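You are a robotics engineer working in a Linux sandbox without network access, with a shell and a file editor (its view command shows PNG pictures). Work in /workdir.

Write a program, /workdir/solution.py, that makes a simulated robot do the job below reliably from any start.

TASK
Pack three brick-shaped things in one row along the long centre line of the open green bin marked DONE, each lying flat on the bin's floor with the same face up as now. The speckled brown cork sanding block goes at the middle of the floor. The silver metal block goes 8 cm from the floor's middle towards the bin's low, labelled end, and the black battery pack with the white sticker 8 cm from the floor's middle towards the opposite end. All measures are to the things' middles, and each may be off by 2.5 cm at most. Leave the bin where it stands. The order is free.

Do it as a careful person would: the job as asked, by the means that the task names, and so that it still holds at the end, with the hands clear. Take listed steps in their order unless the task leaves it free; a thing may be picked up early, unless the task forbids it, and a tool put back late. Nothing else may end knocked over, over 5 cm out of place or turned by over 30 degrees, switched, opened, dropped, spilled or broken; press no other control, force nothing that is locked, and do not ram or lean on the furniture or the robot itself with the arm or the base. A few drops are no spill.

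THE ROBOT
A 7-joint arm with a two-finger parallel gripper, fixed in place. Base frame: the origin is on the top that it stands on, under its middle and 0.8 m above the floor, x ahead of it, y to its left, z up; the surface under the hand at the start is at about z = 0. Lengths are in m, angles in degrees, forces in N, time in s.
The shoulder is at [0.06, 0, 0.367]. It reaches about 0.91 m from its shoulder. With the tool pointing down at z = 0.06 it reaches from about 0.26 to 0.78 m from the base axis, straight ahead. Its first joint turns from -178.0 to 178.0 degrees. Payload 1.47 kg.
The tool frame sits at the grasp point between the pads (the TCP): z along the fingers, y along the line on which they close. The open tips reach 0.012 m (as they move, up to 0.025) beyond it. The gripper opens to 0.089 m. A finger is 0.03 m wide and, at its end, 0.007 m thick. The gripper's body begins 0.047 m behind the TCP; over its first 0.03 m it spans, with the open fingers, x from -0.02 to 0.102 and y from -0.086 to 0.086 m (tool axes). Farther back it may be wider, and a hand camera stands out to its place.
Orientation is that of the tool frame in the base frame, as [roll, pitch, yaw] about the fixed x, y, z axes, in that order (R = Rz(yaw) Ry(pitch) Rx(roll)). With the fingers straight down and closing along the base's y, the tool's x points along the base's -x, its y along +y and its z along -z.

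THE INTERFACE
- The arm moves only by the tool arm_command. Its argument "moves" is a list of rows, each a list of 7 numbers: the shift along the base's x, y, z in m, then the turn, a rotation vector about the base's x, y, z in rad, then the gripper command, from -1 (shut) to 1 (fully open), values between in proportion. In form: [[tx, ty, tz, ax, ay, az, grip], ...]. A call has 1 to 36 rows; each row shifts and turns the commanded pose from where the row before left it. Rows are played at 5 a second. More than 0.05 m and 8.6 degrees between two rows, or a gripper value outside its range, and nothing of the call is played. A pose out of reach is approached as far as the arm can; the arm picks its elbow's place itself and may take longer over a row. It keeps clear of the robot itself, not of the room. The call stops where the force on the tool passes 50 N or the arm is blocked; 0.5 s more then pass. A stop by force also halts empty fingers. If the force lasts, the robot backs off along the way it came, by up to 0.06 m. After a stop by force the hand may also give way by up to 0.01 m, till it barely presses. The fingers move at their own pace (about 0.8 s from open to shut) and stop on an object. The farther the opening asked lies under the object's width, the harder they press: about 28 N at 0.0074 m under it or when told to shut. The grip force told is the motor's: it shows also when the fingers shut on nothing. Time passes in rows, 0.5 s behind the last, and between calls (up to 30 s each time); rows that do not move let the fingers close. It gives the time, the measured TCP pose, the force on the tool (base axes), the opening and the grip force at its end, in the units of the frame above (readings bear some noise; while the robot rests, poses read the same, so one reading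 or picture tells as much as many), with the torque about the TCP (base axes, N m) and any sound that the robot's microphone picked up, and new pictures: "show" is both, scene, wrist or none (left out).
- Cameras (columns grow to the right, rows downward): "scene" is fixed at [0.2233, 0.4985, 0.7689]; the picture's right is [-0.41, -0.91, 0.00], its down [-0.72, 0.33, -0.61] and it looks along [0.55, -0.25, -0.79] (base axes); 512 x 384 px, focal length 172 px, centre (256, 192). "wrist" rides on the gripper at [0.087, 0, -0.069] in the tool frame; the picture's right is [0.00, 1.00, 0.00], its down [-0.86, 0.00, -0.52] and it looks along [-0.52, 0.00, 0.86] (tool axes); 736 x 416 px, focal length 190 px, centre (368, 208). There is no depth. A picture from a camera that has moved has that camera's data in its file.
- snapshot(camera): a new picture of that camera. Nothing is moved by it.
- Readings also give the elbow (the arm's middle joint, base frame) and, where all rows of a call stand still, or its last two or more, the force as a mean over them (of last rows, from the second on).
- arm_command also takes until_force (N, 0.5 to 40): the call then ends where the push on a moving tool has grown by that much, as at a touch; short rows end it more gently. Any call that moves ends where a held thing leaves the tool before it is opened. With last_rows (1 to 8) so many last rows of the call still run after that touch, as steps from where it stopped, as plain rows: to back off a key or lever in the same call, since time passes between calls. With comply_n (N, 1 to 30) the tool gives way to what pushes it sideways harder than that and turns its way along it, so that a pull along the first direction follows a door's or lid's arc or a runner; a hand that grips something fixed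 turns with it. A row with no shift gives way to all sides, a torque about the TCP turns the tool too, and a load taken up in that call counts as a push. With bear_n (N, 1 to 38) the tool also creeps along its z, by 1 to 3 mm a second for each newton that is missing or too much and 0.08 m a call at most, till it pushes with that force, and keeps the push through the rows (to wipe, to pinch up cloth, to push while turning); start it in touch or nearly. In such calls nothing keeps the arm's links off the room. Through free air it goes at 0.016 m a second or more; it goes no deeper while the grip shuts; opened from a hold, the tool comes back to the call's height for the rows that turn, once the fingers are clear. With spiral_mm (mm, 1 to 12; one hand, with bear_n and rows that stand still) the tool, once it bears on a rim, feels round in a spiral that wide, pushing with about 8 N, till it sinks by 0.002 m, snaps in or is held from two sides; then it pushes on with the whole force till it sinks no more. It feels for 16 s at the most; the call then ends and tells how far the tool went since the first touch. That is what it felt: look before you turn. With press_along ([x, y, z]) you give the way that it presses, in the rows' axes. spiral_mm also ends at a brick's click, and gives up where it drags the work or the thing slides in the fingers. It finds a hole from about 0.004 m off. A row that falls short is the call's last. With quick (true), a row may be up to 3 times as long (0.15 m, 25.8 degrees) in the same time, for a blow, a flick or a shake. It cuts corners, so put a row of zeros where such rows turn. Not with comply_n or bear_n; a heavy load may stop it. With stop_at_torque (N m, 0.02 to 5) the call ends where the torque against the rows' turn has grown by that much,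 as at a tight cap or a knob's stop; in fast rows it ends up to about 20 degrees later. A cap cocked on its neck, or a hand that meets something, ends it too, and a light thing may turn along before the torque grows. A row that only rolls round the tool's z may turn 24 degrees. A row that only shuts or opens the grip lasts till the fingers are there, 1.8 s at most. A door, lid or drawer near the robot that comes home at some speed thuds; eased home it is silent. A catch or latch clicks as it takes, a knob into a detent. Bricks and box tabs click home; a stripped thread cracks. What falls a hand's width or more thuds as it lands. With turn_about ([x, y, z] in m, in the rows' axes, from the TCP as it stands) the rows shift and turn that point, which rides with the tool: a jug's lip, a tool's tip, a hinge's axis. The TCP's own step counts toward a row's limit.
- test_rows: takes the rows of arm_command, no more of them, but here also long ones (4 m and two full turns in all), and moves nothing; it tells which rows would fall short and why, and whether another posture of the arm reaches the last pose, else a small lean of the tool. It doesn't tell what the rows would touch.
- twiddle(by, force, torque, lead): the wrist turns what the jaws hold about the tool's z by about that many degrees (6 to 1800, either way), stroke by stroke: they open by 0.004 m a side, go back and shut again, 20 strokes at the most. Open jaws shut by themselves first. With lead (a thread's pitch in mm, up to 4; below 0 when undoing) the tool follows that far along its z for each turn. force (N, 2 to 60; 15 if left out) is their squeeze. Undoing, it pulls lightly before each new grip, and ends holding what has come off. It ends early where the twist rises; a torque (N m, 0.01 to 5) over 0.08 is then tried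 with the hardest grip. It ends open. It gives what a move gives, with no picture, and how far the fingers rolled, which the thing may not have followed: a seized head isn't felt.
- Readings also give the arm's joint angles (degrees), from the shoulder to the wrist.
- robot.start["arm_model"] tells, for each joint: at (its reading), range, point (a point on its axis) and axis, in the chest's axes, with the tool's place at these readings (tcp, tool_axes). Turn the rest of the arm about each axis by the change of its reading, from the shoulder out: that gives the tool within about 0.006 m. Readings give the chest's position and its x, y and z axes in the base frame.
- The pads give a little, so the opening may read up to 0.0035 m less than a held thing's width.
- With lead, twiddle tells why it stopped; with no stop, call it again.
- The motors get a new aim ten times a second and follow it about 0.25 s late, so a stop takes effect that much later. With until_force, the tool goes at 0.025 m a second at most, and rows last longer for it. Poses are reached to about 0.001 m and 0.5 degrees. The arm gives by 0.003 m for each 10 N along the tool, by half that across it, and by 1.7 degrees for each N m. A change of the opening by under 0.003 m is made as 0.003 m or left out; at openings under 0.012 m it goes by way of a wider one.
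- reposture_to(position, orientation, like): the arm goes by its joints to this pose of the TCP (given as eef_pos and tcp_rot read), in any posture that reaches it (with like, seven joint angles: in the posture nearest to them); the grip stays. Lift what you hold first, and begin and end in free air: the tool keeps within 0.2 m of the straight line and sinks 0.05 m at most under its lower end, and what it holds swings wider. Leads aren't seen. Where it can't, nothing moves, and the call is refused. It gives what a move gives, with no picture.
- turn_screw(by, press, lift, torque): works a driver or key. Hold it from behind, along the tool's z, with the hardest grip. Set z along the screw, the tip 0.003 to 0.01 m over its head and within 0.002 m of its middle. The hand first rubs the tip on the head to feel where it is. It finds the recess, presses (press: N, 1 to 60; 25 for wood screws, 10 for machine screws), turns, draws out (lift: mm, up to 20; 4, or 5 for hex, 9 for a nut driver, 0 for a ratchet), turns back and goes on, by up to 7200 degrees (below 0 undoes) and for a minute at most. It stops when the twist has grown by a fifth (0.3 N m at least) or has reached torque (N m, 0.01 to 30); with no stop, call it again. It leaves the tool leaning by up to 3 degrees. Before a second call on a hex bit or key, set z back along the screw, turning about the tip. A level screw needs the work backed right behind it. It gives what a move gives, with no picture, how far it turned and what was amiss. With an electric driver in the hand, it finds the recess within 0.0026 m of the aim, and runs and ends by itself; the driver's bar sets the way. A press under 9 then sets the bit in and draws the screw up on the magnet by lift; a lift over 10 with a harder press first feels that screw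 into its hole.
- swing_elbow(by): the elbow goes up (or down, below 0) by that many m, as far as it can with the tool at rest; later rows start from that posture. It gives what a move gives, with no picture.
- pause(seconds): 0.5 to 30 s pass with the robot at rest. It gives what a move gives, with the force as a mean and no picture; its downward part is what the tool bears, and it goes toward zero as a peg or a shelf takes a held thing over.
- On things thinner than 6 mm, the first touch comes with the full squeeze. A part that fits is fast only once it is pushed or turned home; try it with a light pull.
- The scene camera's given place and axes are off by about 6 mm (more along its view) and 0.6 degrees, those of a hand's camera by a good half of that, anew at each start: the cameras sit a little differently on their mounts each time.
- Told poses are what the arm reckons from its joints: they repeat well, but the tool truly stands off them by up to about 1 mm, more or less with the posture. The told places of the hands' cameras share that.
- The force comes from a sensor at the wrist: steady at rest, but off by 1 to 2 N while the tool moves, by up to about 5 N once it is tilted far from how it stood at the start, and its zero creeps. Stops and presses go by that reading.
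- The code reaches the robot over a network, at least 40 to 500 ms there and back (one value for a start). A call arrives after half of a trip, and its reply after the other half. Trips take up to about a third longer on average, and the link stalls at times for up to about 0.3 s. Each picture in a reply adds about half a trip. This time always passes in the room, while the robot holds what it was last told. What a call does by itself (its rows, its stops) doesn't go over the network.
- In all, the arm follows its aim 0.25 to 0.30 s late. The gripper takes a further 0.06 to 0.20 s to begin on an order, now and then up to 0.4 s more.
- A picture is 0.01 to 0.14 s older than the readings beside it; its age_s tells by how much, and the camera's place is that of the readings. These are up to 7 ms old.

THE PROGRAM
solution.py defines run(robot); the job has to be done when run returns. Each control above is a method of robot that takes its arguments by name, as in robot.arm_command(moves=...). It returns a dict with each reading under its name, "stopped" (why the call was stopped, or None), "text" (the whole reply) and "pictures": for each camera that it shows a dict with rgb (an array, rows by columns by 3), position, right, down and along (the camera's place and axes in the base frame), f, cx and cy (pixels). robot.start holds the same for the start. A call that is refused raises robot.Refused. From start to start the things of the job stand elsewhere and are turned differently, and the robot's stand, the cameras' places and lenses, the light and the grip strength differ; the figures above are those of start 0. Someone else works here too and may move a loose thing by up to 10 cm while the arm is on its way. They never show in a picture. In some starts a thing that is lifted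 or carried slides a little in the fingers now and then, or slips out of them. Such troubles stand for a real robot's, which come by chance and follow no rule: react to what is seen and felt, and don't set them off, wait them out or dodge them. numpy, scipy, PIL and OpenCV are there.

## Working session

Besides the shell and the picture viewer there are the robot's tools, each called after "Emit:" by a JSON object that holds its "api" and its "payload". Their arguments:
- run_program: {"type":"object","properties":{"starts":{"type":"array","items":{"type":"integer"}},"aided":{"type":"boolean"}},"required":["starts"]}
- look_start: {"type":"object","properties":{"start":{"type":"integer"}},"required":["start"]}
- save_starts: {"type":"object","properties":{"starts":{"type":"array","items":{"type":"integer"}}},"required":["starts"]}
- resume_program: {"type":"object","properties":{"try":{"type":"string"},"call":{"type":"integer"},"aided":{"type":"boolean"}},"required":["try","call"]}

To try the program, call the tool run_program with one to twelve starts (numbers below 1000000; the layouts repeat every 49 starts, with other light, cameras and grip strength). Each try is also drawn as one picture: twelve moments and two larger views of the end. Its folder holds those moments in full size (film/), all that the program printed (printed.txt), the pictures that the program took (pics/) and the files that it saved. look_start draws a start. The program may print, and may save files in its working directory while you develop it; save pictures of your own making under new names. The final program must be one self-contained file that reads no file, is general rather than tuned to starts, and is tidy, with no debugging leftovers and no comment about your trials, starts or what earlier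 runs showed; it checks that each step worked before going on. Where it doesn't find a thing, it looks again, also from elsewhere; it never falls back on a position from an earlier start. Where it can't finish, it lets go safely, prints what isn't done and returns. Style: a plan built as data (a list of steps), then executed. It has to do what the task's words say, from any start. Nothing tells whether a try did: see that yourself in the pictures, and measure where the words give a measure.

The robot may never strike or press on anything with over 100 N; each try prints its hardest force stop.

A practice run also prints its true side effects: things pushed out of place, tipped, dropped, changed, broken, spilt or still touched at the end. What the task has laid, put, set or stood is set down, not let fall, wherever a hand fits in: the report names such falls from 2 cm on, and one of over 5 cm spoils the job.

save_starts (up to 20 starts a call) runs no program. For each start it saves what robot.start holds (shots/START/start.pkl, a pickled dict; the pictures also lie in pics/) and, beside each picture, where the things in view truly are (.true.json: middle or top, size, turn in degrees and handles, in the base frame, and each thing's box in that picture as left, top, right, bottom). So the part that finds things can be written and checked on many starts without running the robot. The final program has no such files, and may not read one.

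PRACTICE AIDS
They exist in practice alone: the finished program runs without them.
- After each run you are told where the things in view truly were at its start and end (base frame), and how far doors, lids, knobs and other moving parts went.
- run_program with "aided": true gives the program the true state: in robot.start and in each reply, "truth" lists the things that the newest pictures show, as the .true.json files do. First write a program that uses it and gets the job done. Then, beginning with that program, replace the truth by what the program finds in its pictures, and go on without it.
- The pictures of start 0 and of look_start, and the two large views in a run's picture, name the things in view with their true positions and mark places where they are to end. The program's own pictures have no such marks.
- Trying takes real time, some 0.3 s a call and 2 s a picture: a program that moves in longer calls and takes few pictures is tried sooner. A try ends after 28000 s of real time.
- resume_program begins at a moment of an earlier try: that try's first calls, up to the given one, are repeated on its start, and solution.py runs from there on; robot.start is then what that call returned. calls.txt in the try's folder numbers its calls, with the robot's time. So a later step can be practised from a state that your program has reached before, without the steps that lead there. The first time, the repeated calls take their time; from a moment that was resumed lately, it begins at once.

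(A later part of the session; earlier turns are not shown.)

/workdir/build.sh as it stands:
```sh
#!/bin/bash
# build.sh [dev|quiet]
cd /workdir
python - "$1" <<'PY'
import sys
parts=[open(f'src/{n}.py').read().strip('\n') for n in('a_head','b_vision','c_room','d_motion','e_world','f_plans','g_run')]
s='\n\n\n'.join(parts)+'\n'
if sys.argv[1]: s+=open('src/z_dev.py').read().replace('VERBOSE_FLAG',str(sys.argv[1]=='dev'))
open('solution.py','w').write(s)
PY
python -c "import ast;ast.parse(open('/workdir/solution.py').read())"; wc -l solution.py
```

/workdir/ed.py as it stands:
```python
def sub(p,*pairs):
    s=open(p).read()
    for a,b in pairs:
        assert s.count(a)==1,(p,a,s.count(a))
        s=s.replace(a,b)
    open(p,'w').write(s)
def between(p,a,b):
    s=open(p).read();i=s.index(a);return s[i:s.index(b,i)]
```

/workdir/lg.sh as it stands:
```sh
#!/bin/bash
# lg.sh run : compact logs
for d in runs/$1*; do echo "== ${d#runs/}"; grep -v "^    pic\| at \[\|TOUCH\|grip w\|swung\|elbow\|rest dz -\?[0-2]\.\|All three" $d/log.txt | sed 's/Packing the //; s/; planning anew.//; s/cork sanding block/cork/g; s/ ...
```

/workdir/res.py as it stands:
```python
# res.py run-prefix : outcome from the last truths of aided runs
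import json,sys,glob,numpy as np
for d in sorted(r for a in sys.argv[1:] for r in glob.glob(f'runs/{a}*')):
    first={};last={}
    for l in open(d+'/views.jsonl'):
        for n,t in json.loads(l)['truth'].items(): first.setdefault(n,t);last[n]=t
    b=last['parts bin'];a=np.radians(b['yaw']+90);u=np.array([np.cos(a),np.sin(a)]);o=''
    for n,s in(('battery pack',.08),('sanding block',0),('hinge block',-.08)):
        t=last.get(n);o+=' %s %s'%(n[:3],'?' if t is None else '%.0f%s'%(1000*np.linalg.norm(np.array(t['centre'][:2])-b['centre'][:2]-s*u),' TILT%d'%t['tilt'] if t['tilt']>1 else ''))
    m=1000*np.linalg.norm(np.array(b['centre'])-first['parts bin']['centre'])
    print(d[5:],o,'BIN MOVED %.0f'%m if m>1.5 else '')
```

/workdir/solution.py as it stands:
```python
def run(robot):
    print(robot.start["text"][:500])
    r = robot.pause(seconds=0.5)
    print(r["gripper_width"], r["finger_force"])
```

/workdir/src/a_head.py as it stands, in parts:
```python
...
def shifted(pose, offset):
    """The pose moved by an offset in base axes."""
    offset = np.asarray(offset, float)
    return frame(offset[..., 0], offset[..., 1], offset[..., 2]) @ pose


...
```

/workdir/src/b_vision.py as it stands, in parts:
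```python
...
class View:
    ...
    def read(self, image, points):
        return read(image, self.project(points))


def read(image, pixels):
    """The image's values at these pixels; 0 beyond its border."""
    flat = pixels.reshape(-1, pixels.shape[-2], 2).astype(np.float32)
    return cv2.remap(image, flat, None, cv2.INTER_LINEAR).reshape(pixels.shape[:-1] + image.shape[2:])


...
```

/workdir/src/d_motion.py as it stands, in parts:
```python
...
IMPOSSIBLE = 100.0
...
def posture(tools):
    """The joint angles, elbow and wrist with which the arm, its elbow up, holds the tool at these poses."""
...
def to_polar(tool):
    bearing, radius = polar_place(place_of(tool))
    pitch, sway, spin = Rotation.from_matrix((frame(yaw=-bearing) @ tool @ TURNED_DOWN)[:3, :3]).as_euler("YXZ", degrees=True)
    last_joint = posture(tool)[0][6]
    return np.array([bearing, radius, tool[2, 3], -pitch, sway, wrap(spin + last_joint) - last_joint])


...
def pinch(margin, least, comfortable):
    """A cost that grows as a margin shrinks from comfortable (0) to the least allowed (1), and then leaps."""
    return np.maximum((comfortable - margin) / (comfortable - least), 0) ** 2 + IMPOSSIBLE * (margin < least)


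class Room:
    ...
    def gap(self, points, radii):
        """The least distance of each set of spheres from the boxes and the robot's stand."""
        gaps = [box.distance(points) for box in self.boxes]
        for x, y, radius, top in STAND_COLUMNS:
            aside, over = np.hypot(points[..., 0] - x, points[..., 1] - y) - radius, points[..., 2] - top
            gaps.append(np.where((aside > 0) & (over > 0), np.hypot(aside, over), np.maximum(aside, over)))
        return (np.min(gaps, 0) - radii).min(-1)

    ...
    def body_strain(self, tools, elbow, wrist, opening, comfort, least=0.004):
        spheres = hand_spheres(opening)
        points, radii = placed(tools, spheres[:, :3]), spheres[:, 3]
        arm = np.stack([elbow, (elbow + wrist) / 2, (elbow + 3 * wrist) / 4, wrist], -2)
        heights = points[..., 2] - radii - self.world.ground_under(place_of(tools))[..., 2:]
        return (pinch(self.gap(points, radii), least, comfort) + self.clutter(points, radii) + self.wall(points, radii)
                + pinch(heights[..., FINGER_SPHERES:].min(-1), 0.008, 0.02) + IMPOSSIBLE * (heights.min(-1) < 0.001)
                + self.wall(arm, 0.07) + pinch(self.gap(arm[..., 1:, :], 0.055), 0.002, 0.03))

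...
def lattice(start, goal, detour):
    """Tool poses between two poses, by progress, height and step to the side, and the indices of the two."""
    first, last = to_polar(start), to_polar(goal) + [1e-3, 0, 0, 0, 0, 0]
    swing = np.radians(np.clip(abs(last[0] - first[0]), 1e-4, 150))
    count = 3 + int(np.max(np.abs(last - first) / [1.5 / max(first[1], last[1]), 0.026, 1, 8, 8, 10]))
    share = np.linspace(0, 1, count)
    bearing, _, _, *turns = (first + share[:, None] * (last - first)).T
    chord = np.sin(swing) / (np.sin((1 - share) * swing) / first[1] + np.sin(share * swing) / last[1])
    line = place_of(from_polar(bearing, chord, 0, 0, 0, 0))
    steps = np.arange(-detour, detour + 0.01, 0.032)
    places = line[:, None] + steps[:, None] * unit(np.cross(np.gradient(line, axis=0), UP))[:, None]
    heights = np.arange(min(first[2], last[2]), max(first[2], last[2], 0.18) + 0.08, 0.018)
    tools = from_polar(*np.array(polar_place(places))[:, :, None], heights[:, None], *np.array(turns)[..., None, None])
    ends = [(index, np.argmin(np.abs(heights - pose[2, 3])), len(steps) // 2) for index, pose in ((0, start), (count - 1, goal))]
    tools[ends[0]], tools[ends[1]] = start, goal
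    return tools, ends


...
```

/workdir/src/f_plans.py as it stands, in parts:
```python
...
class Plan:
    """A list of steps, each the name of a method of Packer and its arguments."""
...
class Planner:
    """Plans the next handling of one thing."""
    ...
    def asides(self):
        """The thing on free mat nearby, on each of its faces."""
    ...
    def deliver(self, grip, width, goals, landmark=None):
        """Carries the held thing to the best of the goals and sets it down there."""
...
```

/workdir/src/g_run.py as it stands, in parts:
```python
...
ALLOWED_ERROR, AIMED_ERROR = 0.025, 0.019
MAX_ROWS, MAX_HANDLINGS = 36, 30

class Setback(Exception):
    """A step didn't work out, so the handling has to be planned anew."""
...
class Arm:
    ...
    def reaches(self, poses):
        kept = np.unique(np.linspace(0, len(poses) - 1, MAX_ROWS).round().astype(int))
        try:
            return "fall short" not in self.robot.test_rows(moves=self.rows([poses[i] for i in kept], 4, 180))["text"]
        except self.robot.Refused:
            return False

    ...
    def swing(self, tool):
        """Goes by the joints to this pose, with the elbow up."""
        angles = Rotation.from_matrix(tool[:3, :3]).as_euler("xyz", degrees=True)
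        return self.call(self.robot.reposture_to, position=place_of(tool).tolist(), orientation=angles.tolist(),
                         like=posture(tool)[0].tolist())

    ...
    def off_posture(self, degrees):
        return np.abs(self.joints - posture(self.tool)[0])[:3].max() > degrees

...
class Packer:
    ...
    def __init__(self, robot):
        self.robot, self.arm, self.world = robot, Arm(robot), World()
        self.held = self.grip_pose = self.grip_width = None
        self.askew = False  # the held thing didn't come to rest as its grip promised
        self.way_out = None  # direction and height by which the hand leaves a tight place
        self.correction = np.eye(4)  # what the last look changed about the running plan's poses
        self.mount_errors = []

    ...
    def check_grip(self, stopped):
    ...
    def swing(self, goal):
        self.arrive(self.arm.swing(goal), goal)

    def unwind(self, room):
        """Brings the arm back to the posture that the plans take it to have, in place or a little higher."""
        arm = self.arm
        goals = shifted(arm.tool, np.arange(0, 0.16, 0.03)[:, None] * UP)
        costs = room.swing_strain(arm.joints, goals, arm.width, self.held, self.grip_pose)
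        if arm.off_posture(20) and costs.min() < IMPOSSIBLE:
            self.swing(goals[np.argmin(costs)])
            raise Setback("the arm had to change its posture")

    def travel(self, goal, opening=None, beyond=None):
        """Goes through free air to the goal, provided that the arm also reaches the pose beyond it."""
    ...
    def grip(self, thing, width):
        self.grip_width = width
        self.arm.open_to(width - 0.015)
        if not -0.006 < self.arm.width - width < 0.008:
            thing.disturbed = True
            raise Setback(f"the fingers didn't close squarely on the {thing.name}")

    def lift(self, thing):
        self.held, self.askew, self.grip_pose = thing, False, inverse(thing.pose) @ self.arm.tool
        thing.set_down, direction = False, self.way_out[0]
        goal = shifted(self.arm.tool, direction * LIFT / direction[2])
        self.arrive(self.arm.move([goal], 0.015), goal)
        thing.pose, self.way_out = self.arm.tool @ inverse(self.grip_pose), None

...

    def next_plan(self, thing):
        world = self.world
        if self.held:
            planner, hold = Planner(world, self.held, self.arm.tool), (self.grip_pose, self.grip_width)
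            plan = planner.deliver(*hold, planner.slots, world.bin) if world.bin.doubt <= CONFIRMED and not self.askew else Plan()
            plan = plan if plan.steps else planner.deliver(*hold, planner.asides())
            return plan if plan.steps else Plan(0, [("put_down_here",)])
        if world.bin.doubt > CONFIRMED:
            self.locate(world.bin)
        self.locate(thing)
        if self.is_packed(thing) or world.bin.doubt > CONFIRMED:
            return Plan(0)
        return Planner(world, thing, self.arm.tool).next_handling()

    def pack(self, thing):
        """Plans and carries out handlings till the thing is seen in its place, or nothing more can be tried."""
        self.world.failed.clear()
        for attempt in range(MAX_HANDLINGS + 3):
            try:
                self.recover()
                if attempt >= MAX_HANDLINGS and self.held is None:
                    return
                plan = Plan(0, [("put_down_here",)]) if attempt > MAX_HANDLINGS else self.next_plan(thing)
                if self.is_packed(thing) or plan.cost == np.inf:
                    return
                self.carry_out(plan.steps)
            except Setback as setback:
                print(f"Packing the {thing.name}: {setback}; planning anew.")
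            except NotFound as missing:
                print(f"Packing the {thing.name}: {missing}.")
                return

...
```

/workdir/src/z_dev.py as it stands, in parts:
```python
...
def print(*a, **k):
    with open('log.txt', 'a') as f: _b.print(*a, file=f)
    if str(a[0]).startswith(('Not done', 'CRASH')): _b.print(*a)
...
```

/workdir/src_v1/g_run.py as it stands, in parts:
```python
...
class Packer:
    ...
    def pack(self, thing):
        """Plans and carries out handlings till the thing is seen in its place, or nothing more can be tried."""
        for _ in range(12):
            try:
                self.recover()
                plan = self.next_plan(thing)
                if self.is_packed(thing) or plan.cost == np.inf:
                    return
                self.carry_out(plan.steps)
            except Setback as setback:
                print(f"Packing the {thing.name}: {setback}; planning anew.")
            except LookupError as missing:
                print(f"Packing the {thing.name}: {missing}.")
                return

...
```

Emit:
{"api": "resume_program", "payload": {"try": "016_start63", "call": 90}}

```text
start 63: the program ran to its end; ended at 153 s after 1 calls; force stops 0; side effects: none; picture: runs/017_start63/film.png
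truly, at the start (base frame, m): sanding block middle [0.038, -0.726, 0.015], turned 0.0 degrees; riveted parts bin top [0.149, -0.354, 0.004], turned 122.0 degrees; hinge block middle [0.148, -0.623, 0.011], turned -90.0 degrees; battery pack middle [0.252, 0.036, 0.023], turned 37.0 degrees; parts bin middle [0.149, -0.354, 0.045], turned 122.0 degrees
truly, at the end (base frame, m): sanding block middle [0.15, -0.355, 0.019], turned -58.0 degrees; riveted parts bin top [0.149, -0.354, 0.004], turned 122.0 degrees; hinge block middle [0.086, -0.66, 0.011], turned -92.0 degrees; battery pack middle [0.075, -0.399, 0.027], turned 32.0 degrees; parts bin middle [0.149, -0.354, 0.045], turned 122.0 degrees; air cell middle [-0.198, -0.57, 0.017]; air cell middle [-0.198, -0.77, 0.017]; air cell middle [-0.198, -0.37, 0.017]
time_s: 152.0
eef_pos: [0.1475, -0.6229, 0.0273]
tcp_rot: [179.9, 0.4, 0.2]
force: [0.1, -0.1, 0.0]
mean force: [0.0, 0.12, -0.12]
torque: [0.01, 0.01, 0.0]
gripper_width: 0.0549
finger_force: 0.1
joint angles: [-79.5, 56.4, -3.1, 83.6, 3.3, 40.1, -83.9]
elbow: [0.1068, -0.2689, 0.4859]
joints allow a turn about the tool's z of: [290.0, -120.0]
chest position: [-0.0001, -0.0, 0.367]
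chest axes: [[1.0, 0.0, 0.0], [0.0, 1.0, 0.0], [0.0, 0.0, 1.0]]
0.0549 0.1
```

Emit:
{"api": "resume_program", "payload": {"try": "016_start33", "call": 16}}

```text
start 33: the program ran to its end; ended at 24 s after 1 calls; force stops 0; side effects: none; picture: runs/018_start33/film.png
truly, at the start (base frame, m): sanding block middle [-0.057, 0.197, 0.015], turned -90.0 degrees; riveted parts bin top [0.398, 0.088, 0.004], turned -126.0 degrees; battery pack middle [0.284, -0.154, 0.023], turned -154.0 degrees; parts bin middle [0.398, 0.088, 0.045], turned -126.0 degrees
truly, at the end (base frame, m): sanding block middle [-0.057, 0.197, 0.015], turned -90.0 degrees; riveted parts bin top [0.398, 0.088, 0.004], turned -126.0 degrees; battery pack middle [0.344, -0.095, 0.023], turned -152.0 degrees; upholstery bench first drawer middle [0.13, -0.013, -0.124], slid to 0.011 (shut 0.0, open 0.331); parts bin middle [0.398, 0.088, 0.045], turned -126.0 degrees
truly, parts that move: upholstery bench first drawer slides from 0 (shut) to 331 (open) mm: 11 at the start, 11 to 11 on the way, 11 at the end
time_s: 22.8
eef_pos: [0.2837, -0.1542, 0.0356]
tcp_rot: [179.9, 0.0, -154.8]
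force: [0.1, 0.1, 0.2]
mean force: [0.02, 0.17, 0.12]
torque: [-0.01, 0.03, 0.0]
gripper_width: 0.0601
finger_force: 0.1
joint angles: [-35.1, 18.1, -1.5, 165.6, -7.4, -3.6, 125.7]
elbow: [0.1741, -0.0822, 0.6289]
joints allow a turn about the tool's z of: [110.0, -350.0]
chest position: [0.0, 0.0, 0.367]
chest axes: [[1.0, 0.0, 0.0], [0.0, 1.0, 0.0], [0.0, 0.0, 1.0]]
0.0601 0.1
```

```bash
cd /workdir && grep "elbow" runs/016*/log.txt | grep -v start33 | cut -c10-140; sed -n '/^t354/,+3p' runs/016_start33/log.txt | cut -c1-200; grep -A12 "PLAN silver .* down" runs/016_start33/log.txt | cut -c1-200; grep -B6 -A6 "change its" runs/016_start56/log.txt | cut -c1-250
```

```text
start56/log.txt:    elbow 0.29 -> 0.05 in 3.7s, tool moved 0.8 dq [ 26.   3. -29.  -3.  -2.  -9.  12.]
start56/log.txt:    elbow 0.10 -> 0.10 in 2.1s, tool moved 0.1 dq [ -17.   19.   25.  -35.  152.  -48. -156.]
start56/log.txt:    elbow 0.36 -> 0.12 in 3.7s, tool moved 0.3 dq [-63.  15.  64.  -2.  -5. -21.  -9.]
start60/log.txt:    elbow 0.10 -> 0.05 in 2.4s, tool moved 0.1 dq [ 17.   1. -16.  -1.  19.   2. -13.]
start60/log.txt:    elbow 0.21 -> 0.04 in 1.8s, tool moved 0.5 dq [ 17.  -1. -19.  -0. -10.   1.   8.]
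start60/log.txt:    elbow 0.09 -> 0.07 in 3.7s, tool moved 0.9 dq [ 37.  -4. -42.  -0. -19.   2.  14.]
start63/log.txt:    elbow 0.08 -> 0.06 in 1.2s, tool moved 0.2 dq [ 16.  -2. -18.  -0. -14.   1.  11.]
start63/log.txt:    elbow 0.08 -> 0.05 in 1.7s, tool moved 0.2 dq [ 13.   2. -19.  -1.  22.   2. -11.]
start65/log.txt:    elbow 0.22 -> 0.06 in 1.5s, tool moved 0.3 dq [ 24.  -2. -26.  -0. -16.   2.  12.]
start65/log.txt:    elbow 0.11 -> 0.06 in 1.2s, tool moved 0.2 dq [ 25.  -3. -29.  -1. -19.   2.  14.]
start65/log.txt:    elbow 0.09 -> 0.08 in 2.3s, tool moved 0.2 dq [ 41.   5. -35.  -0.  31.   0. -21.]
t354 PLAN silver 0.6 deliver [-85.  -0.] yaw 90 face 0 over
    pic39 W | bin d5 s0.90 e(1,-2)0 | bat d4 s0.77 e(-1,1,-1)-1 | cor d5 s0.84 e(-0,2,0)0 | sil d3 s0.96 e(-1,0,-0)-1 TILT10
    elbow 0.21 -> 0.21 in 1.9s, tool moved 0.0 dq [-37. -12.  36.  -1.  41.   7. -35.]
      test_rows: would fall short: row 1, 2, 3, 4, 5, 6, 7, 8, 9 (row 1: the arm would meet the robot's body; short by 0.006 m and 3.0 degrees; another posture of the arm reaches the last pose) 9
    pic21 W | bin d5 s0.69 e(1,2)0 | bat d4 s0.71 e(0,3,-1)-3 | cor d14 s0.55 e(23,-33,-40)88 TILT90 | sil d10 s0.84 e(5,3,0)0
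    tumbled fit cor d7 s0.96 face 4 tilt 90 e [0. 1. 0.] true tilt 90
t205 PLAN cork s 10.7 pick [-28.7    0.51   0.03 -32.37  14.1  -21.02]
    elbow 0.10 -> 0.10 in 2.1s, tool moved 0.1 dq [ -17.   19.   25.  -35.  152.  -48. -156.]
      test_rows: would fall short: row 5, 6, 7, 8, 9, 10 (row 5: joint 6 at its end (1 is at the shoulder); short by 0.008 m and 8.0 degrees; another posture of the arm reaches the last pose) 10
  t211 swung
Packing the cork sanding block: the arm had to change its posture; planning anew.
  t214 at [-28.03   0.47   0.19  15.    -0.07 -27.26] dq [-5.  0.  5.  0. -2. -0.  1.]
    pic22 W | bin d5 s0.69 e(1,2)0 | bat d4 s0.71 e(0,3,-1)-3 | cor d14 s0.00 e(0,1,0)-90 TILT90 | sil d10 s0.84 e(5,3,0)0
  t220 at [-28.6    0.4    0.15  45.     0.22  27.22] dq [ 15.   1. -16.  -0.  -5.  -0.   7.]
    pic23 W | bin d5 s0.69 e(1,2)0 | bat d4 s0.71 e(0,3,-1)-3 | cor d14 s0.00 e(0,1,0)-90 TILT90 | sil d10 s0.84 e(5,3,0)0
    tumbled fit cor d7 s0.94 face 5 tilt 90 e [0. 0. 0.] true tilt 90
t221 PLAN cork s 10.8 pick [-28.76   0.51   0.03 -32.38  14.09 -21.01]
```

```bash
cd /workdir && awk '$2>330 && $2<358' runs/016_start33/calls.txt | tr '\n' ';'; ./build.sh "" ; python - <<'EOF'
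s=open('solution.py').read()
s=s[:s.index('def run(robot):')]+'''
def run(robot):
    np.set_printoptions(suppress=True,precision=3,linewidth=200)
    a=Arm(robot); a.opening=0.055
    print(a.joints, posture(a.tool)[0].round(), to_polar(a.tool).round(2))
    for h in (0.0,0.02,0.05,0.1):
        print(h, a.reaches([shifted(a.tool,h*UP)]))
    for h in (0.0,0.03,0.06,0.1,0.15):
        r=a.swing(shifted(a.tool,h*UP)); print(h,r,a.joints,a.width)
        if not r: break
'''
open('solution.py','w').write(s)
EOF
```

```text
191 330.7 s arm_command;192 332.0 s arm_command;193 333.4 s arm_command;194 337.6 s test_rows;195 341.3 s arm_command;196 341.4 s test_rows;197 344.4 s arm_command;198 345.4 s swing_elbow;199 345.4 s test_rows;200 345.6 s test_rows;201 349.7 s swing_elbow;202 349.8 s test_rows;203 353.1 s arm_command;204 354.1 s swing_elbow;205 354.2 s test_rows;206 354.3 s test_rows;207 357.0 s pause;208 357.1 s snapshot;1602 solution.py
```

Emit:
{"api": "resume_program", "payload": {"try": "016_start33", "call": 205}}

```text
start 33: the program ran to its end; ended at 355 s after 9 calls; force stops 0; side effects: block is still touched; picture: runs/019_start33/film.png
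truly, at the start (base frame, m): sanding block middle [-0.057, 0.197, 0.015], turned -90.0 degrees; riveted parts bin top [0.398, 0.088, 0.004], turned -126.0 degrees; battery pack middle [0.284, -0.154, 0.023], turned -154.0 degrees; parts bin middle [0.398, 0.088, 0.045], turned -126.0 degrees
truly, at the end (base frame, m): sanding block middle [0.398, 0.087, 0.019], turned -126.0 degrees; riveted parts bin top [0.398, 0.088, 0.004], turned -126.0 degrees; hinge block middle [0.21, -0.145, 0.249], turned 21.0 degrees; battery pack middle [0.466, 0.036, 0.027], turned 144.0 degrees; parts bin middle [0.398, 0.088, 0.045], turned -126.0 degrees; upholstery bench first drawer middle [0.13, -0.013, -0.124], slid to 0.011 (shut 0.0, open 0.331)
truly, parts that move: upholstery bench first drawer slides from 0 (shut) to 331 (open) mm: 11 at the start, 11 to 11 on the way, 11 at the end
[-70.  -77.9  36.5 172.4  30.2  73.7   4.8] [-33. -66.  -0. 174. -11.  67.  40.] [-43.52   0.21   0.27   7.67  -8.89 -25.04]
0.0 True
0.02 True
0.05 True
0.1 True
0.0 it found no way there; nothing moved [-70.  -77.9  36.5 172.4  30.2  73.7   4.8] 0.0699
0.03 it found no way there; nothing moved [-70.  -77.9  36.5 172.4  30.2  73.7   4.8] 0.0699
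0.06 it found no way there; nothing moved [-70.  -77.9  36.5 172.4  30.2  73.7   4.8] 0.0699
0.1 it found no way there; nothing moved [-70.  -77.9  36.5 172.4  30.2  73.7   4.8] 0.0699
0.15 it found no way there; nothing moved [-70.  -77.9  36.5 172.4  30.2  73.7   4.8] 0.0699
```

```bash
cd /workdir && python - <<'EOF'
from ed import sub, between
sub('src/d_motion.py',
('pinch(self.gap(arm[..., 1:, :], 0.055), 0.002, 0.03)','pinch(self.gap(arm, 0.055), 0.002, 0.03)'),
('1e-4, 150))','1e-4, 100))'))
p='src/g_run.py'
sub(p,
('MAX_ROWS, MAX_HANDLINGS = 36, 30','MAX_ROWS, MAX_HANDLINGS, MAX_DELIVERIES = 36, 30, 4'),
('''        self.askew = False  # the held thing didn't come to rest as its grip promised
''','''        self.askew = False  # the held thing didn't come to rest as its grip promised
        self.deliveries = 0  # how often the hand has set out to lay the held thing down
'''),
('''        if arm.off_posture(20) and costs.min() < IMPOSSIBLE:
            self.swing(goals[np.argmin(costs)])
            raise Setback("the arm had to change its posture")
''','''        if arm.off_posture(20) and costs.min() < IMPOSSIBLE:
            self.check_grip(arm.swing(goals[np.argmin(costs)]))
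            if not arm.off_posture(20):
                raise Setback("the arm had to change its posture")
'''),
('''f"the fingers didn't close squarely on the {thing.name}"''','''f"the fingers didn't get hold of the {thing.name}"'''),
('''        self.held, self.askew, self.grip_pose = thing, False, inverse(thing.pose) @ self.arm.tool
        thing.set_down, direction = False, self.way_out[0]
''','''        self.held, self.grip_pose = thing, inverse(thing.pose) @ self.arm.tool
        self.askew, self.deliveries, thing.set_down = False, 0, False
        direction = self.way_out[0]
'''),
(between(p,'    def next_plan(','        if world.bin.doubt > CONFIRMED:\n            self.locate'),
'''    def delivery(self):
        """Where the held thing goes: to its place if that can be done, else onto free mat, else straight down."""
        planner, hold, plan = Planner(self.world, self.held, self.arm.tool), (self.grip_pose, self.grip_width), Plan()
        self.deliveries += 1
        if self.deliveries <= MAX_DELIVERIES and self.world.bin.doubt <= CONFIRMED and not self.askew:
            plan = planner.deliver(*hold, planner.slots, self.world.bin)
        if self.deliveries <= 2 * MAX_DELIVERIES and not plan.steps:
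            plan = planner.deliver(*hold, planner.asides())
        return plan if plan.steps else Plan(0, [("put_down_here",)])

    def next_plan(self, thing):
        world = self.world
        if self.held:
            return self.delivery()
'''),
('''        for attempt in range(MAX_HANDLINGS + 3):
''','''        for attempt in itertools.count():
'''),
('''plan = Plan(0, [("put_down_here",)]) if attempt > MAX_HANDLINGS else self.next_plan(thing)''','plan = self.next_plan(thing)'),
)
EOF
./build.sh dev; export OMP_NUM_THREADS=1; time python tp.py 33 15 47 48 11 27 43 39 2>&1 | cut -c1-150
```

```text
1692 solution.py
33 bat pick  2.5 R0.27 [  -0.    0. -119.] 0.6s w 0.075 [85.  0.] -90 face 0 c0.3 over ['35 z0.12'] 3.1s
33 cor drag  7.7 R0.23 [-18.   8. -24.] 1.9s move [0.13  0.075] 30
33 cor pick  1.1 R0.27 [-18. -10.  28.] 0.6s w 0.062 [-5.  0.] -90 face 0 c0.3 GATE ['11 z0.05', '11 z0.09'] 1.9s
33 silver block unknown
15 bat pick  4.7 R0.14 [ -19.   -9. -138.] 0.5s w 0.075 [85.  0.] -90 face 0 c1.7 over ['16 z0.10'] 1.8s
15 cor push 18.3 R0.80 [25.  2.  5.] 6.2s move [ 0.045 -0.009] -50
15 cor pick  4.1 R0.82 [  34.   11. -154.] 0.5s w 0.062 [-10.   0.] -90 face 0 c1.5 GATE ['25 z0.07', '10 z0.09'] 3.1s
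15 sil drag  6.4 R0.85 [ 48. -18. -16.] 1.7s move [-0.13   0.075] -30
15 sil pick  1.0 R0.73 [   7.    7. -136.] 0.5s w 0.07 [-85.   0.] 90 face 0 c0.2 GATE ['28 z0.07', '9 z0.09'] 1.9s
47 bat pick  0.9 R0.59 [ -0.   0. 135.] 0.6s w 0.075 [85. -0.] 90 face 0 c0.3 GATE ['19 z0.05', '13 z0.09'] 2.5s
47 cor pick  1.5 R0.20 [ -7.   7. -46.] 0.6s w 0.062 [-5. -0.] 90 face 0 c0.3 GATE ['22 z0.05', '11 z0.09'] 2.7s
47 sil pick  1.8 R0.16 [-19.   7. -19.] 0.5s w 0.07 [-85.  -0.] -90 face 0 c0.2 over ['31 z0.12'] 2.6s
48 bat pick  1.3 R0.17 [-16. -12.  37.] 0.6s w 0.075 [85.  0.] -90 face 0 c0.3 over ['18 z0.12'] 2.0s
48 cor pick  0.4 R0.68 [  0. -10. -88.] 0.7s w 0.062 [-5.  0.] 90 face 0 c0.3 GATE ['16 z0.05', '11 z0.09'] 2.2s
48 sil pick  0.6 R0.66 [ -0.   0. -96.] 0.6s w 0.07 [-85.   0.] -90 face 0 c0.2 over ['13 z0.08'] 1.0s
11 bat pick  1.1 R0.50 [ -0.   0. -21.] 0.6s w 0.075 [85. -0.] -90 face 0 c0.3 over ['17 z0.10'] 1.5s
11 cor drag  4.8 R0.18 [-24. -19.  37.] 2.0s move [ 0.075 -0.13 ] 0
11 cor pick  0.6 R0.32 [ 9.  5. 30.] 0.7s w 0.062 [-5. -0.] -90 face 0 c0.3 GATE ['22 z0.07', '11 z0.09'] 4.0s
11 sil pick  0.9 R0.31 [ -0.  -0. -22.] 0.7s w 0.07 [-85.   0.] 90 face 0 c0.2 over ['17 z0.08'] 1.0s
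27 bat pick  0.9 R0.65 [  -0.    0. -121.] 0.6s w 0.075 [85.  0.] -90 face 0 c0.4 over ['12 z0.12'] 1.6s
27 cor pick  1.4 R0.18 [ -7. -19.  69.] 0.6s w 0.062 [-5.  0.] 90 face 0 c0.3 over ['22 z0.10'] 2.4s
27 sil pick  1.2 R0.18 [-20.   2.  -6.] 0.5s w 0.07 [-85.   0.] -90 face 0 c0.2 over ['16 z0.08'] 0.9s
43 bat pick  9.0 R0.50 [-36.   0.  10.] 0.5s w 0.075 [85. -9.] 90 face 0 c5.2 over ['13 z0.12'] 1.3s
43 cor push 19.5 R0.18 [-23.  -9. -71.] 3.1s move [0.045 0.008] 51
43 cor pick  3.2 R0.17 [-19.   9. -44.] 0.5s w 0.062 [0. 0.] -90 face 0 c0.1 GATE ['75 z0.05', '12 z0.09'] 8.7s
43 sil pick  1.3 R0.21 [-7. -7. 46.] 0.5s w 0.07 [-85.  -0.] 90 face 0 c0.2 over ['51 z0.14'] 5.0s
39 bat pick  5.2 R0.18 [ -12.   -2. -137.] 0.6s w 0.075 [85.  0.] 90 face 0 c2.8 over ['27 z0.12'] 3.6s
39 cor pick  5.4 R0.73 [  7.  -0. -91.] 0.6s w 0.062 [0. 0.] 90 face 0 c4.1 over ['21 z0.14'] 2.0s
39 sil pick  4.5 R0.72 [   8.   18. -115.] 0.5s w 0.07 [-85.   0.] -90 face 0 c1.7 over ['24 z0.08'] 1.8s
real	1m36.401s
user	1m33.013s
sys	0m3.289s
```

Emit:
{"api": "run_program", "payload": {"starts": [70,71,72,74,75,76,77,78,79,80,81,82], "aided": true}}

```text
start 70: the program ran to its end; ended at 213 s after 111 calls; force stops 0; side effects: none; picture: runs/020_start70/film.png
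truly, at the start (base frame, m): sanding block middle [0.263, -0.034, 0.015], turned -90.0 degrees; riveted parts bin top [0.472, -0.217, 0.004], turned -27.0 degrees; hinge block middle [0.007, -0.194, 0.011], turned 180.0 degrees; battery pack middle [0.694, -0.142, 0.023], turned -7.0 degrees; parts bin middle [0.472, -0.217, 0.045], turned -27.0 degrees; upholstery bench first drawer middle [0.33, -0.213, -0.124], slid to 0.011 (shut 0.0, open 0.331)
truly, at the end (base frame, m): sanding block middle [0.473, -0.222, 0.019], turned -27.0 degrees; riveted parts bin top [0.472, -0.217, 0.004], turned -27.0 degrees; hinge block middle [0.431, -0.293, 0.015], turned 153.0 degrees; battery pack middle [0.514, -0.141, 0.027], turned 63.0 degrees; parts bin middle [0.472, -0.217, 0.045], turned -27.0 degrees; upholstery bench first drawer middle [0.33, -0.213, -0.124], slid to 0.011 (shut 0.0, open 0.331)
truly, parts that move: upholstery bench first drawer slides from 0 (shut) to 331 (open) mm: 11 at the start, 11 to 11 on the way, 11 at the end

start 71: the program ran to its end; ended at 379 s after 226 calls; force stops 0; side effects: none; picture: runs/020_start71/film.png
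truly, at the start (base frame, m): sanding block middle [0.554, 0.124, 0.015], turned 90.0 degrees; riveted parts bin top [0.294, 0.076, 0.004], turned 20.0 degrees; hinge block middle [0.799, 0.305, 0.011], turned 0.0 degrees; battery pack middle [0.073, 0.288, 0.023], turned -173.0 degrees; parts bin middle [0.294, 0.076, 0.045], turned 20.0 degrees; air cell middle [0.37, -0.198, 0.017]; air cell middle [0.57, -0.198, 0.017]; upholstery bench first drawer middle [0.47, 0.213, -0.124], slid to 0.011 (shut 0.0, open 0.331)
truly, at the end (base frame, m): sanding block middle [0.293, 0.072, 0.019], turned 20.0 degrees; riveted parts bin top [0.294, 0.076, 0.004], turned 20.0 degrees; hinge block middle [0.321, -0.004, 0.015], turned 19.0 degrees; battery pack middle [0.268, 0.156, 0.027], turned 110.0 degrees; parts bin middle [0.294, 0.076, 0.045], turned 20.0 degrees; air cell middle [0.37, -0.198, 0.017]; air cell middle [0.171, -0.198, 0.017]; air cell middle [0.57, -0.198, 0.017]; upholstery bench first drawer middle [0.47, 0.213, -0.124], slid to 0.011 (shut 0.0, open 0.331)
truly, parts that move: upholstery bench first drawer slides from 0 (shut) to 331 (open) mm: 11 at the start, 11 to 11 on the way, 11 at the end

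start 72: the program ran to its end; ended at 346 s after 172 calls; force stops 0; side effects: none; picture: runs/020_start72/film.png
truly, at the start (base frame, m): sanding block middle [0.098, -0.732, 0.015], turned 0.0 degrees; riveted parts bin top [0.215, -0.378, 0.004], turned 56.0 degrees; hinge block middle [0.311, -0.643, 0.011], turned -90.0 degrees; battery pack middle [0.325, 0.084, 0.023], turned 81.0 degrees; parts bin middle [0.215, -0.378, 0.045], turned 56.0 degrees; upholstery bench first drawer middle [0.213, -0.47, -0.124], slid to 0.011 (shut 0.0, open 0.331)
truly, at the end (base frame, m): sanding block middle [0.219, -0.379, 0.019], turned 148.0 degrees; riveted parts bin top [0.215, -0.378, 0.004], turned 56.0 degrees; hinge block middle [0.292, -0.428, 0.015], turned -123.0 degrees; battery pack middle [0.141, -0.331, 0.027], turned -33.0 degrees; parts bin middle [0.215, -0.378, 0.045], turned 56.0 degrees; upholstery bench first drawer middle [0.213, -0.47, -0.124], slid to 0.011 (shut 0.0, open 0.331)
truly, parts that move: upholstery bench first drawer slides from 0 (shut) to 331 (open) mm: 11 at the start, 11 to 11 on the way, 11 at the end

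start 74: the program ran to its end; ended at 231 s after 121 calls; force stops 0; side effects: none; picture: runs/020_start74/film.png
truly, at the start (base frame, m): sanding block middle [0.017, 0.303, 0.015], turned -45.0 degrees; riveted parts bin top [0.236, 0.424, 0.004], turned -176.0 degrees; hinge block middle [0.303, 0.202, 0.011], turned -135.0 degrees; battery pack middle [0.573, 0.366, 0.023], turned -30.0 degrees; air cell middle [-0.119, 0.444, 0.017]; air cell middle [0.022, 0.585, 0.017]; air cell middle [-0.261, 0.302, 0.017]; parts bin middle [0.236, 0.424, 0.045], turned -176.0 degrees
truly, at the end (base frame, m): sanding block middle [0.235, 0.43, 0.019], turned 4.0 degrees; riveted parts bin top [0.236, 0.424, 0.004], turned -176.0 degrees; hinge block middle [0.23, 0.509, 0.015], turned 4.0 degrees; battery pack middle [0.244, 0.339, 0.027], turned -86.0 degrees; parts bin middle [0.236, 0.424, 0.045], turned -176.0 degrees; air cell middle [0.022, 0.585, 0.017]; air cell middle [0.163, 0.727, 0.017]; air cell middle [-0.119, 0.444, 0.017]
truly, parts that move: upholstery bench first drawer slides from 0 (shut) to 331 (open) mm: 11 at the start, 11 to 11 on the way, 11 at the end

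start 75: the program ran to its end; ended at 129 s after 84 calls; force stops 0; side effects: none; picture: runs/020_start75/film.png
truly, at the start (base frame, m): sanding block middle [0.281, 0.067, 0.015], turned -45.0 degrees; riveted parts bin top [0.48, 0.124, 0.004], turned -148.0 degrees; hinge block middle [0.382, -0.122, 0.011], turned -135.0 degrees; battery pack middle [0.635, 0.357, 0.023], turned 120.0 degrees; parts bin middle [0.48, 0.124, 0.045], turned -148.0 degrees
truly, at the end (base frame, m): sanding block middle [0.477, 0.128, 0.019], turned -149.0 degrees; riveted parts bin top [0.48, 0.124, 0.004], turned -148.0 degrees; hinge block middle [0.436, 0.198, 0.015], turned -148.0 degrees; battery pack middle [0.525, 0.052, 0.027], turned 122.0 degrees; parts bin middle [0.48, 0.124, 0.045], turned -148.0 degrees; upholstery bench first drawer middle [0.384, 0.083, -0.124], slid to 0.011 (shut 0.0, open 0.331)
truly, parts that move: upholstery bench first drawer slides from 0 (shut) to 331 (open) mm: 11 at the start, 11 to 11 on the way, 11 at the end

start 76: the program ran to its end; ended at 166 s after 93 calls; force stops 0; side effects: none; picture: runs/020_start76/film.png
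truly, at the start (base frame, m): sanding block middle [0.237, 0.037, 0.015], turned -90.0 degrees; riveted parts bin top [0.437, -0.236, 0.004], turned -78.0 degrees; hinge block middle [0.079, -0.176, 0.011], turned 180.0 degrees; battery pack middle [0.698, -0.134, 0.023], turned -133.0 degrees; parts bin middle [0.437, -0.236, 0.045], turned -78.0 degrees
truly, at the end (base frame, m): sanding block middle [0.431, -0.237, 0.019], turned 102.0 degrees; riveted parts bin top [0.437, -0.236, 0.004], turned -78.0 degrees; hinge block middle [0.353, -0.254, 0.015], turned -78.0 degrees; battery pack middle [0.52, -0.219, 0.027], turned -168.0 degrees; parts bin middle [0.437, -0.236, 0.045], turned -78.0 degrees; upholstery bench first drawer middle [0.33, -0.213, -0.124], slid to 0.011 (shut 0.0, open 0.331)
truly, parts that move: upholstery bench first drawer slides from 0 (shut) to 331 (open) mm: 11 at the start, 11 to 11 on the way, 11 at the end

start 77: the program ran to its end; ended at 262 s after 138 calls; force stops 0; side effects: none; picture: runs/020_start77/film.png
truly, at the start (base frame, m): sanding block middle [0.729, 0.365, 0.015], turned 135.0 degrees; riveted parts bin top [0.371, 0.144, 0.004], turned -34.0 degrees; hinge block middle [0.583, 0.522, 0.011], turned 45.0 degrees; battery pack middle [0.221, 0.361, 0.023], turned 20.0 degrees; parts bin middle [0.371, 0.144, 0.045], turned -34.0 degrees
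truly, at the end (base frame, m): sanding block middle [0.368, 0.141, 0.019], turned -34.0 degrees; riveted parts bin top [0.371, 0.144, 0.004], turned -34.0 degrees; hinge block middle [0.314, 0.079, 0.015], turned 145.0 degrees; battery pack middle [0.417, 0.212, 0.027], turned -125.0 degrees; parts bin middle [0.371, 0.144, 0.045], turned -34.0 degrees; air cell middle [0.473, -0.09, 0.017]; air cell middle [0.614, 0.051, 0.017]
truly, parts that move: upholstery bench first drawer slides from 0 (shut) to 331 (open) mm: 11 at the start, 11 to 11 on the way, 11 at the end

start 78: the program ran to its end; ended at 145 s after 82 calls; force stops 0; side effects: none; picture: runs/020_start78/film.png
truly, at the start (base frame, m): sanding block middle [0.131, -0.576, 0.015], turned 0.0 degrees; riveted parts bin top [0.279, -0.322, 0.004], turned 83.0 degrees; hinge block middle [0.255, -0.634, 0.011], turned -90.0 degrees; battery pack middle [0.263, 0.05, 0.023], turned 177.0 degrees; parts bin middle [0.279, -0.322, 0.045], turned 83.0 degrees
truly, at the end (base frame, m): sanding block middle [0.281, -0.322, 0.019], turned -97.0 degrees; riveted parts bin top [0.279, -0.322, 0.004], turned 83.0 degrees; hinge block middle [0.357, -0.332, 0.015], turned -97.0 degrees; battery pack middle [0.193, -0.311, 0.027], turned 173.0 degrees; parts bin middle [0.279, -0.322, 0.045], turned 83.0 degrees
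truly, parts that move: upholstery bench first drawer slides from 0 (shut) to 331 (open) mm: 11 at the start, 11 to 11 on the way, 11 at the end

start 79: the program ran to its end; ended at 173 s after 87 calls; force stops 0; side effects: none; picture: runs/020_start79/film.png
truly, at the start (base frame, m): sanding block middle [0.756, 0.006, 0.015], turned 90.0 degrees; riveted parts bin top [0.285, 0.243, 0.004], turned -17.0 degrees; hinge block middle [0.659, 0.185, 0.011], turned 0.0 degrees; battery pack middle [0.057, 0.33, 0.023], turned 134.0 degrees; parts bin middle [0.285, 0.243, 0.045], turned -17.0 degrees
truly, at the end (base frame, m): sanding block middle [0.282, 0.238, 0.019], turned -17.0 degrees; riveted parts bin top [0.285, 0.243, 0.004], turned -17.0 degrees; hinge block middle [0.26, 0.162, 0.015], turned 163.0 degrees; battery pack middle [0.312, 0.322, 0.027], turned -108.0 degrees; parts bin middle [0.285, 0.243, 0.045], turned -17.0 degrees; upholstery bench first drawer middle [0.47, 0.213, -0.124], slid to 0.011 (shut 0.0, open 0.331)
truly, parts that move: upholstery bench first drawer slides from 0 (shut) to 331 (open) mm: 11 at the start, 11 to 11 on the way, 11 at the end

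start 80: the program ran to its end; ended at 212 s after 102 calls; force stops 0; side effects: none; picture: runs/020_start80/film.png
truly, at the start (base frame, m): sanding block middle [0.817, 0.192, 0.015], turned 90.0 degrees; riveted parts bin top [0.317, 0.064, 0.004], turned 65.0 degrees; hinge block middle [0.724, 0.215, 0.011], turned 0.0 degrees; battery pack middle [0.43, 0.367, 0.023], turned -72.0 degrees; parts bin middle [0.317, 0.064, 0.045], turned 65.0 degrees
truly, at the end (base frame, m): sanding block middle [0.316, 0.064, 0.019], turned 65.0 degrees; riveted parts bin top [0.317, 0.064, 0.004], turned 65.0 degrees; hinge block middle [0.394, 0.027, 0.015], turned -115.0 degrees; battery pack middle [0.24, 0.102, 0.027], turned -24.0 degrees; parts bin middle [0.317, 0.064, 0.045], turned 65.0 degrees; air cell middle [0.321, -0.148, 0.017]; air cell middle [0.52, -0.148, 0.017]; neck pad middle [0.1, -0.18, 0.025]
truly, parts that move: upholstery bench first drawer slides from 0 (shut) to 331 (open) mm: 11 at the start, 11 to 11 on the way, 11 at the end

start 81: the program ran to its end; ended at 296 s after 172 calls; force stops 0; side effects: none; picture: runs/020_start81/film.png
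truly, at the start (base frame, m): sanding block middle [0.096, -0.704, 0.015], turned 0.0 degrees; riveted parts bin top [0.034, -0.333, 0.004], turned -180.0 degrees; hinge block middle [0.298, -0.506, 0.011], turned -90.0 degrees; battery pack middle [0.317, 0.034, 0.023], turned 162.0 degrees; parts bin middle [0.034, -0.333, 0.045], turned -180.0 degrees
truly, at the end (base frame, m): sanding block middle [0.034, -0.328, 0.019], turned 0.0 degrees; riveted parts bin top [0.034, -0.333, 0.004], turned -180.0 degrees; hinge block middle [0.035, -0.25, 0.015], turned -180.0 degrees; battery pack middle [0.036, -0.418, 0.027], turned 90.0 degrees; parts bin middle [0.034, -0.333, 0.045], turned -180.0 degrees; air cell middle [-0.198, -0.37, 0.017]; air cell middle [-0.198, -0.57, 0.017]; air cell middle [-0.198, -0.17, 0.017]
truly, parts that move: upholstery bench second drawer slides from 0 (shut) to 331 (open) mm: 0 at the start, 0 to 0 on the way, 0 at the end; upholstery bench first drawer slides from 0 (shut) to 331 (open) mm: 11 at the start, 11 to 11 on the way, 11 at the end

start 82: the program ran to its end; ended at 574 s after 328 calls; force stops 0; side effects: none; picture: runs/020_start82/film.png
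truly, at the start (base frame, m): sanding block middle [-0.057, 0.197, 0.015], turned -90.0 degrees; riveted parts bin top [0.398, 0.088, 0.004], turned -126.0 degrees; battery pack middle [0.284, -0.154, 0.023], turned -154.0 degrees; parts bin middle [0.398, 0.088, 0.045], turned -126.0 degrees; air cell middle [0.43, 0.398, 0.017]
truly, at the end (base frame, m): sanding block middle [0.394, 0.091, 0.019], turned -126.0 degrees; riveted parts bin top [0.398, 0.088, 0.004], turned -126.0 degrees; hinge block middle [0.329, 0.139, 0.015], turned -126.0 degrees; battery pack middle [0.466, 0.037, 0.027], turned 144.0 degrees; parts bin middle [0.398, 0.088, 0.045], turned -126.0 degrees
truly, parts that move: upholstery bench first drawer slides from 0 (shut) to 331 (open) mm: 11 at the start, 11 to 11 on the way, 11 at the end
```

```bash
cd /workdir && python res.py 020 && ./lg.sh 020 | grep -v "err 0\|PLAN.* pick\|tumbled\|deliver\|rest dz\|left the tool"
```

```text
020_start70  bat 7 san 5 hin 7 
020_start71  bat 5 san 4 hin 5 
020_start72  bat 8 san 4 hin 12 
020_start74  bat 6 san 6 hin 5 
020_start75  bat 5 san 5 hin 6 
020_start76  bat 5 san 6 hin 6 
020_start77  bat 2 san 4 hin 12 
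020_start78  bat 7 san 2 hin 1 
020_start79  bat 4 san 6 hin 5 
020_start80  bat 6 san 1 hin 6 
020_start81  bat 5 san 5 hin 3 
020_start82  bat 5 san 5 hin 6 
== 020_start70
battery: the battery slipped out of the fingers
== 020_start71
t26 PLAN batter 4.3 drag [87.29 0.29 0.04 0. -0. 9.82] move [-0.02 0.035] 0
battery: the battery slipped out of the fingers
cork: the cork slipped out of the fingers
t212 PLAN silver 4.8 drag [ 22.7 0.79 0.03 28.01 -11.21 -20.07] move [-0.09 0. ] 0
silver: the silver slipped out of the fingers
silver: the silver slipped out of the fingers
silver: the silver slipped out of the fingers
== 020_start72
battery: the battery slipped out of the fingers
cork: the cork slipped out of the fingers
cork: the cork slipped out of the fingers
== 020_start74
battery: the battery isn't where it was
cork: the cork didn't come to rest where it should
== 020_start75
== 020_start76
battery: the battery isn't where it was
== 020_start77
battery: the fingers didn't get hold of the battery
battery: the battery slipped out of the fingers
cork: the cork slipped out of the fingers
== 020_start78
== 020_start79
== 020_start80
t76 PLAN cork s 7.3 drag [ 12.21 0.77 0.04 19.57 15.57 -107.53] move [-0.075 -0.13 ] -30
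== 020_start81
cork: the cork slipped out of the fingers
Going for a look: it found no way there; nothing moved.
cork: the cork isn't where it was
t145 PLAN cork s 7.3 drag [-104.55 0.27 0.04 -14.02 -5.4 110.64] move [-0.02 -0.035] 0
silver: the silver slipped out of the fingers
== 020_start82
battery: the battery didn't come to rest where it should
t125 PLAN cork s 10.3 drag [115.45 0.27 0.03 -5.66 11.48 -25.24] move [0.13 0.075] 30
 test_rows: would fall short: row 17, 18, 19, 20, 21 (row 17: joint 7 at its end (1 is at the shoulder); short by 0.04 m and 4.0 d
Going for a look: the arm had to change its posture.
t352 PLAN silver 7.7 drag [-173.16 0.24 0.03 -9.93 1.2 -6.84] move [-0.078 -0.045] 60
silver: the silver slipped out of the fingers
silver: the silver slipped out of the fingers
silver: the silver slipped out of the fingers
```

```bash
cd /workdir && for s in 74 82; do grep -B12 -A12 "come to rest" runs/020_start$s/log.txt | cut -c1-190; echo; done
```

```text
    pic7 W | bin d5 s0.88 e(-0,-0)0 | bat d4 s0.98 e(-0,0,-1)0 | cor d6 s0.96 e(2,-3,0)0 | sil d4 s0.91 e(0,0,0)-0
t72 PLAN batter 0.0 err 0.0053 
  t77 at [ 98.16   0.3    0.15  -0.    -0.   -27.41] dq [-18.  -1.  20.  -0.   8.   0.  -6.]
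    pic8 W | bin d5 s0.88 e(-0,-0)0 | bat d4 s0.82 e(-0,1,-1)-1 | cor d3 s0.96 e(0,-0,0)0 | sil d4 s0.91 e(0,0,0)-0
t78 PLAN cork s 1.0 pick [98.04  0.31  0.03  0.    0.   36.97]
  t84 at [98.04  0.31  0.1   0.    0.   36.97] dq [-13.   0.  13.  -0.  -2.  -0.   2.]
    pic9 W | bin d5 s0.88 e(-0,-0)0 | bat d4 s0.82 e(-0,1,-1)-1 | cor d3 s0.96 e(1,-2,0)0 | sil d4 s0.91 e(0,0,0)-0
  grip w 0.0619 of 0.062 28.0 F [-0.3, 0.3, 0.6]
t93 PLAN cork s 0.9 deliver [-0.  0.] yaw -90 face 0 over
    pic10 W | bin d5 s0.88 e(-0,-0)0 | bat d4 s0.82 e(-0,1,-1)-1 | cor d3 s0.96 e(1,-1,0)0 | sil d4 s0.91 e(0,0,0)-0
  t103 at [ 67.5    0.46   0.06   0.22  -0.45 116.72] dq [-10.   0.   9.  -0. -11.   0.   8.]
      stop: stopped in row 7: TOUCH [0.2354, 0.4241, 0.0486] F [-0.5, 0.0, 0.6] w 0.0619
Packing the cork sanding block: the cork sanding block didn't come to rest where it should; planning anew.
t106 PLAN cork s 0.0 deliver [ 18. 249.] yaw -90 face 0 over
  t112 at [ 44.89   0.6    0.06   0.38  -0.33 139.01] dq [ -8.   1.   9.  -0. -11.   1.   7.]
      stop: stopped in row 7: TOUCH [0.4857, 0.4238, 0.0448] F [0.0, -0.1, 0.6] w 0.0619
  rest dz 15.6
  t126 at [44.86  0.56  0.15 15.    0.    0.  ] dq [ 14.   1. -13.  -1.  16.   1. -11.]
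    pic11 W | bin d6 s0.81 e(1,-0)0 | bat d4 s0.82 e(-0,1,-1)-1 | cor d3 s0.96 e(-0,0,0)0 | sil d4 s0.91 e(0,0,0)-0
  t134 at [44.46  0.53  0.13 30.    0.25 81.44] dq [  2.   0.  -4.  -0. -11.  -0.  10.]
    pic12 W | bin d6 s0.81 e(1,-0)0 | bat d4 s0.82 e(-0,1,-1)-1 | cor d3 s0.96 e(-0,-1,0)0 | sil d4 s0.91 e(0,0,0)-0
    tumbled fit cor d3 s0.96 face 0 tilt 0 e [-0. -0.  0.] true tilt 0
t136 PLAN cork s 0.6 pick [ 45.08   0.6    0.03   7.6   -6.52 -40.37]
  t144 at [ 45.85   0.59   0.1    7.51  -6.62 -41.14] dq [ 28.   5. -30.  -1.  35.   2. -22.]
    pic13 W | bin d6 s0.81 e(1,-0)0 | bat d4 s0.82 e(-0,1,-1)-1 | cor d3 s0.96 e(0,0,0)0 | sil d4 s0.91 e(0,0,0)-0

  t10 at [  10.93    0.39    0.24  -14.97   -0.99 -131.29] dq [ 13.  -0. -13.   0.   1.  -0.  -0.]
    pic1 W | bin d5 s0.94 e(-1,0)-0 | bat d14 s0.75 e(0,3,-1)-0 | cor d54 s0.74 e(-9,-0,0)-4 | sil d14 s0.53
  t16 at [ -32.09    0.31    0.13  -14.99    0.49 -136.82] dq [ 34.   1. -33.   0.   4.   0.  -4.]
    pic2 W | bin d5 s0.94 e(-1,0)-0 | bat d3 s0.94 e(1,1,-1)-1 | cor d54 s0.74 e(-9,-0,0)-4 | sil d14 s0.53
t17 PLAN batter 3.1 pick [ -34.29    0.27    0.04   -0.      0.   -120.43]
  t20 at [ -34.29    0.27    0.11   -0.      0.   -120.43] dq [ 32.  -1. -35.  -0. -10.   0.   7.]
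    pic3 W | bin d5 s0.94 e(-1,0)-0 | bat d3 s0.77 e(1,1,-1)-1 | cor d54 s0.74 e(-9,-0,0)-4 | sil d14 s0.53
  grip w 0.0752 of 0.075 28.0 F [0.3, -0.3, 0.0]
t28 PLAN batter 0.3 deliver [85.  0.] yaw 90 face 0 over
    pic4 W | bin d5 s0.94 e(-1,0)-0 | bat d3 s0.77 e(1,0,-0)-1 | cor d54 s0.74 e(-9,-0,0)-4 | sil d14 s0.53
  t48 at [  5.39   0.41   0.07   0.12   0.29 138.61] dq [-23.   2.  20.  -1. -23.   2.  17.]
      stop: stopped in row 6: TOUCH [0.4656, 0.0383, 0.058] F [0.1, -0.1, -2.0] w 0.0748
Packing the battery pack: the battery pack didn't come to rest where it should; planning anew.
t51 PLAN batter 0.0 deliver [ 48. 220.] yaw 90 face 0 over
  t56 at [ 25.24   0.56   0.07   0.21   0.23 118.75] dq [-21.   3.  22.  -1. -26.   3.  17.]
      stop: stopped in row 3: TOUCH [0.5659, 0.238, 0.0635] F [0.0, -0.1, -2.0] w 0.0748
  rest dz 27.9
  t63 swung
  t64 at [ 24.28   0.6    0.13 -15.    -0.25 135.94] dq [-0.  0.  0. -0. -0.  0.  0.]
    pic5 W | bin d5 s0.94 e(-1,0)-0 | bat d3 s0.96 e(1,1,-1)-1 | cor d54 s0.74 e(-9,-0,0)-4 | sil d14 s0.53
  t79 at [  26.4     0.59    0.13  -15.      0.34 -109.28] dq [ 25.   8. -41.  -2.  34.   6. -17.]
    pic6 W | bin d5 s0.94 e(-1,0)-0 | bat d3 s0.97 e(0,2,-1)-1 | cor d19 s0.83 e(-14,2,0)-1 | sil d14 s0.53
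    tumbled fit bat d3 s0.96 face 0 tilt 0 e [ 1.  1. -1.] true tilt 0
t80 PLAN batter 0.9 pick [ 25.14   0.56   0.04  -0.     0.   -61.67]
    elbow 0.09 -> 0.03 in 3.3s, tool moved 0.6 dq [ 11.   1. -16.  -0.  13.   1.  -7.]
```

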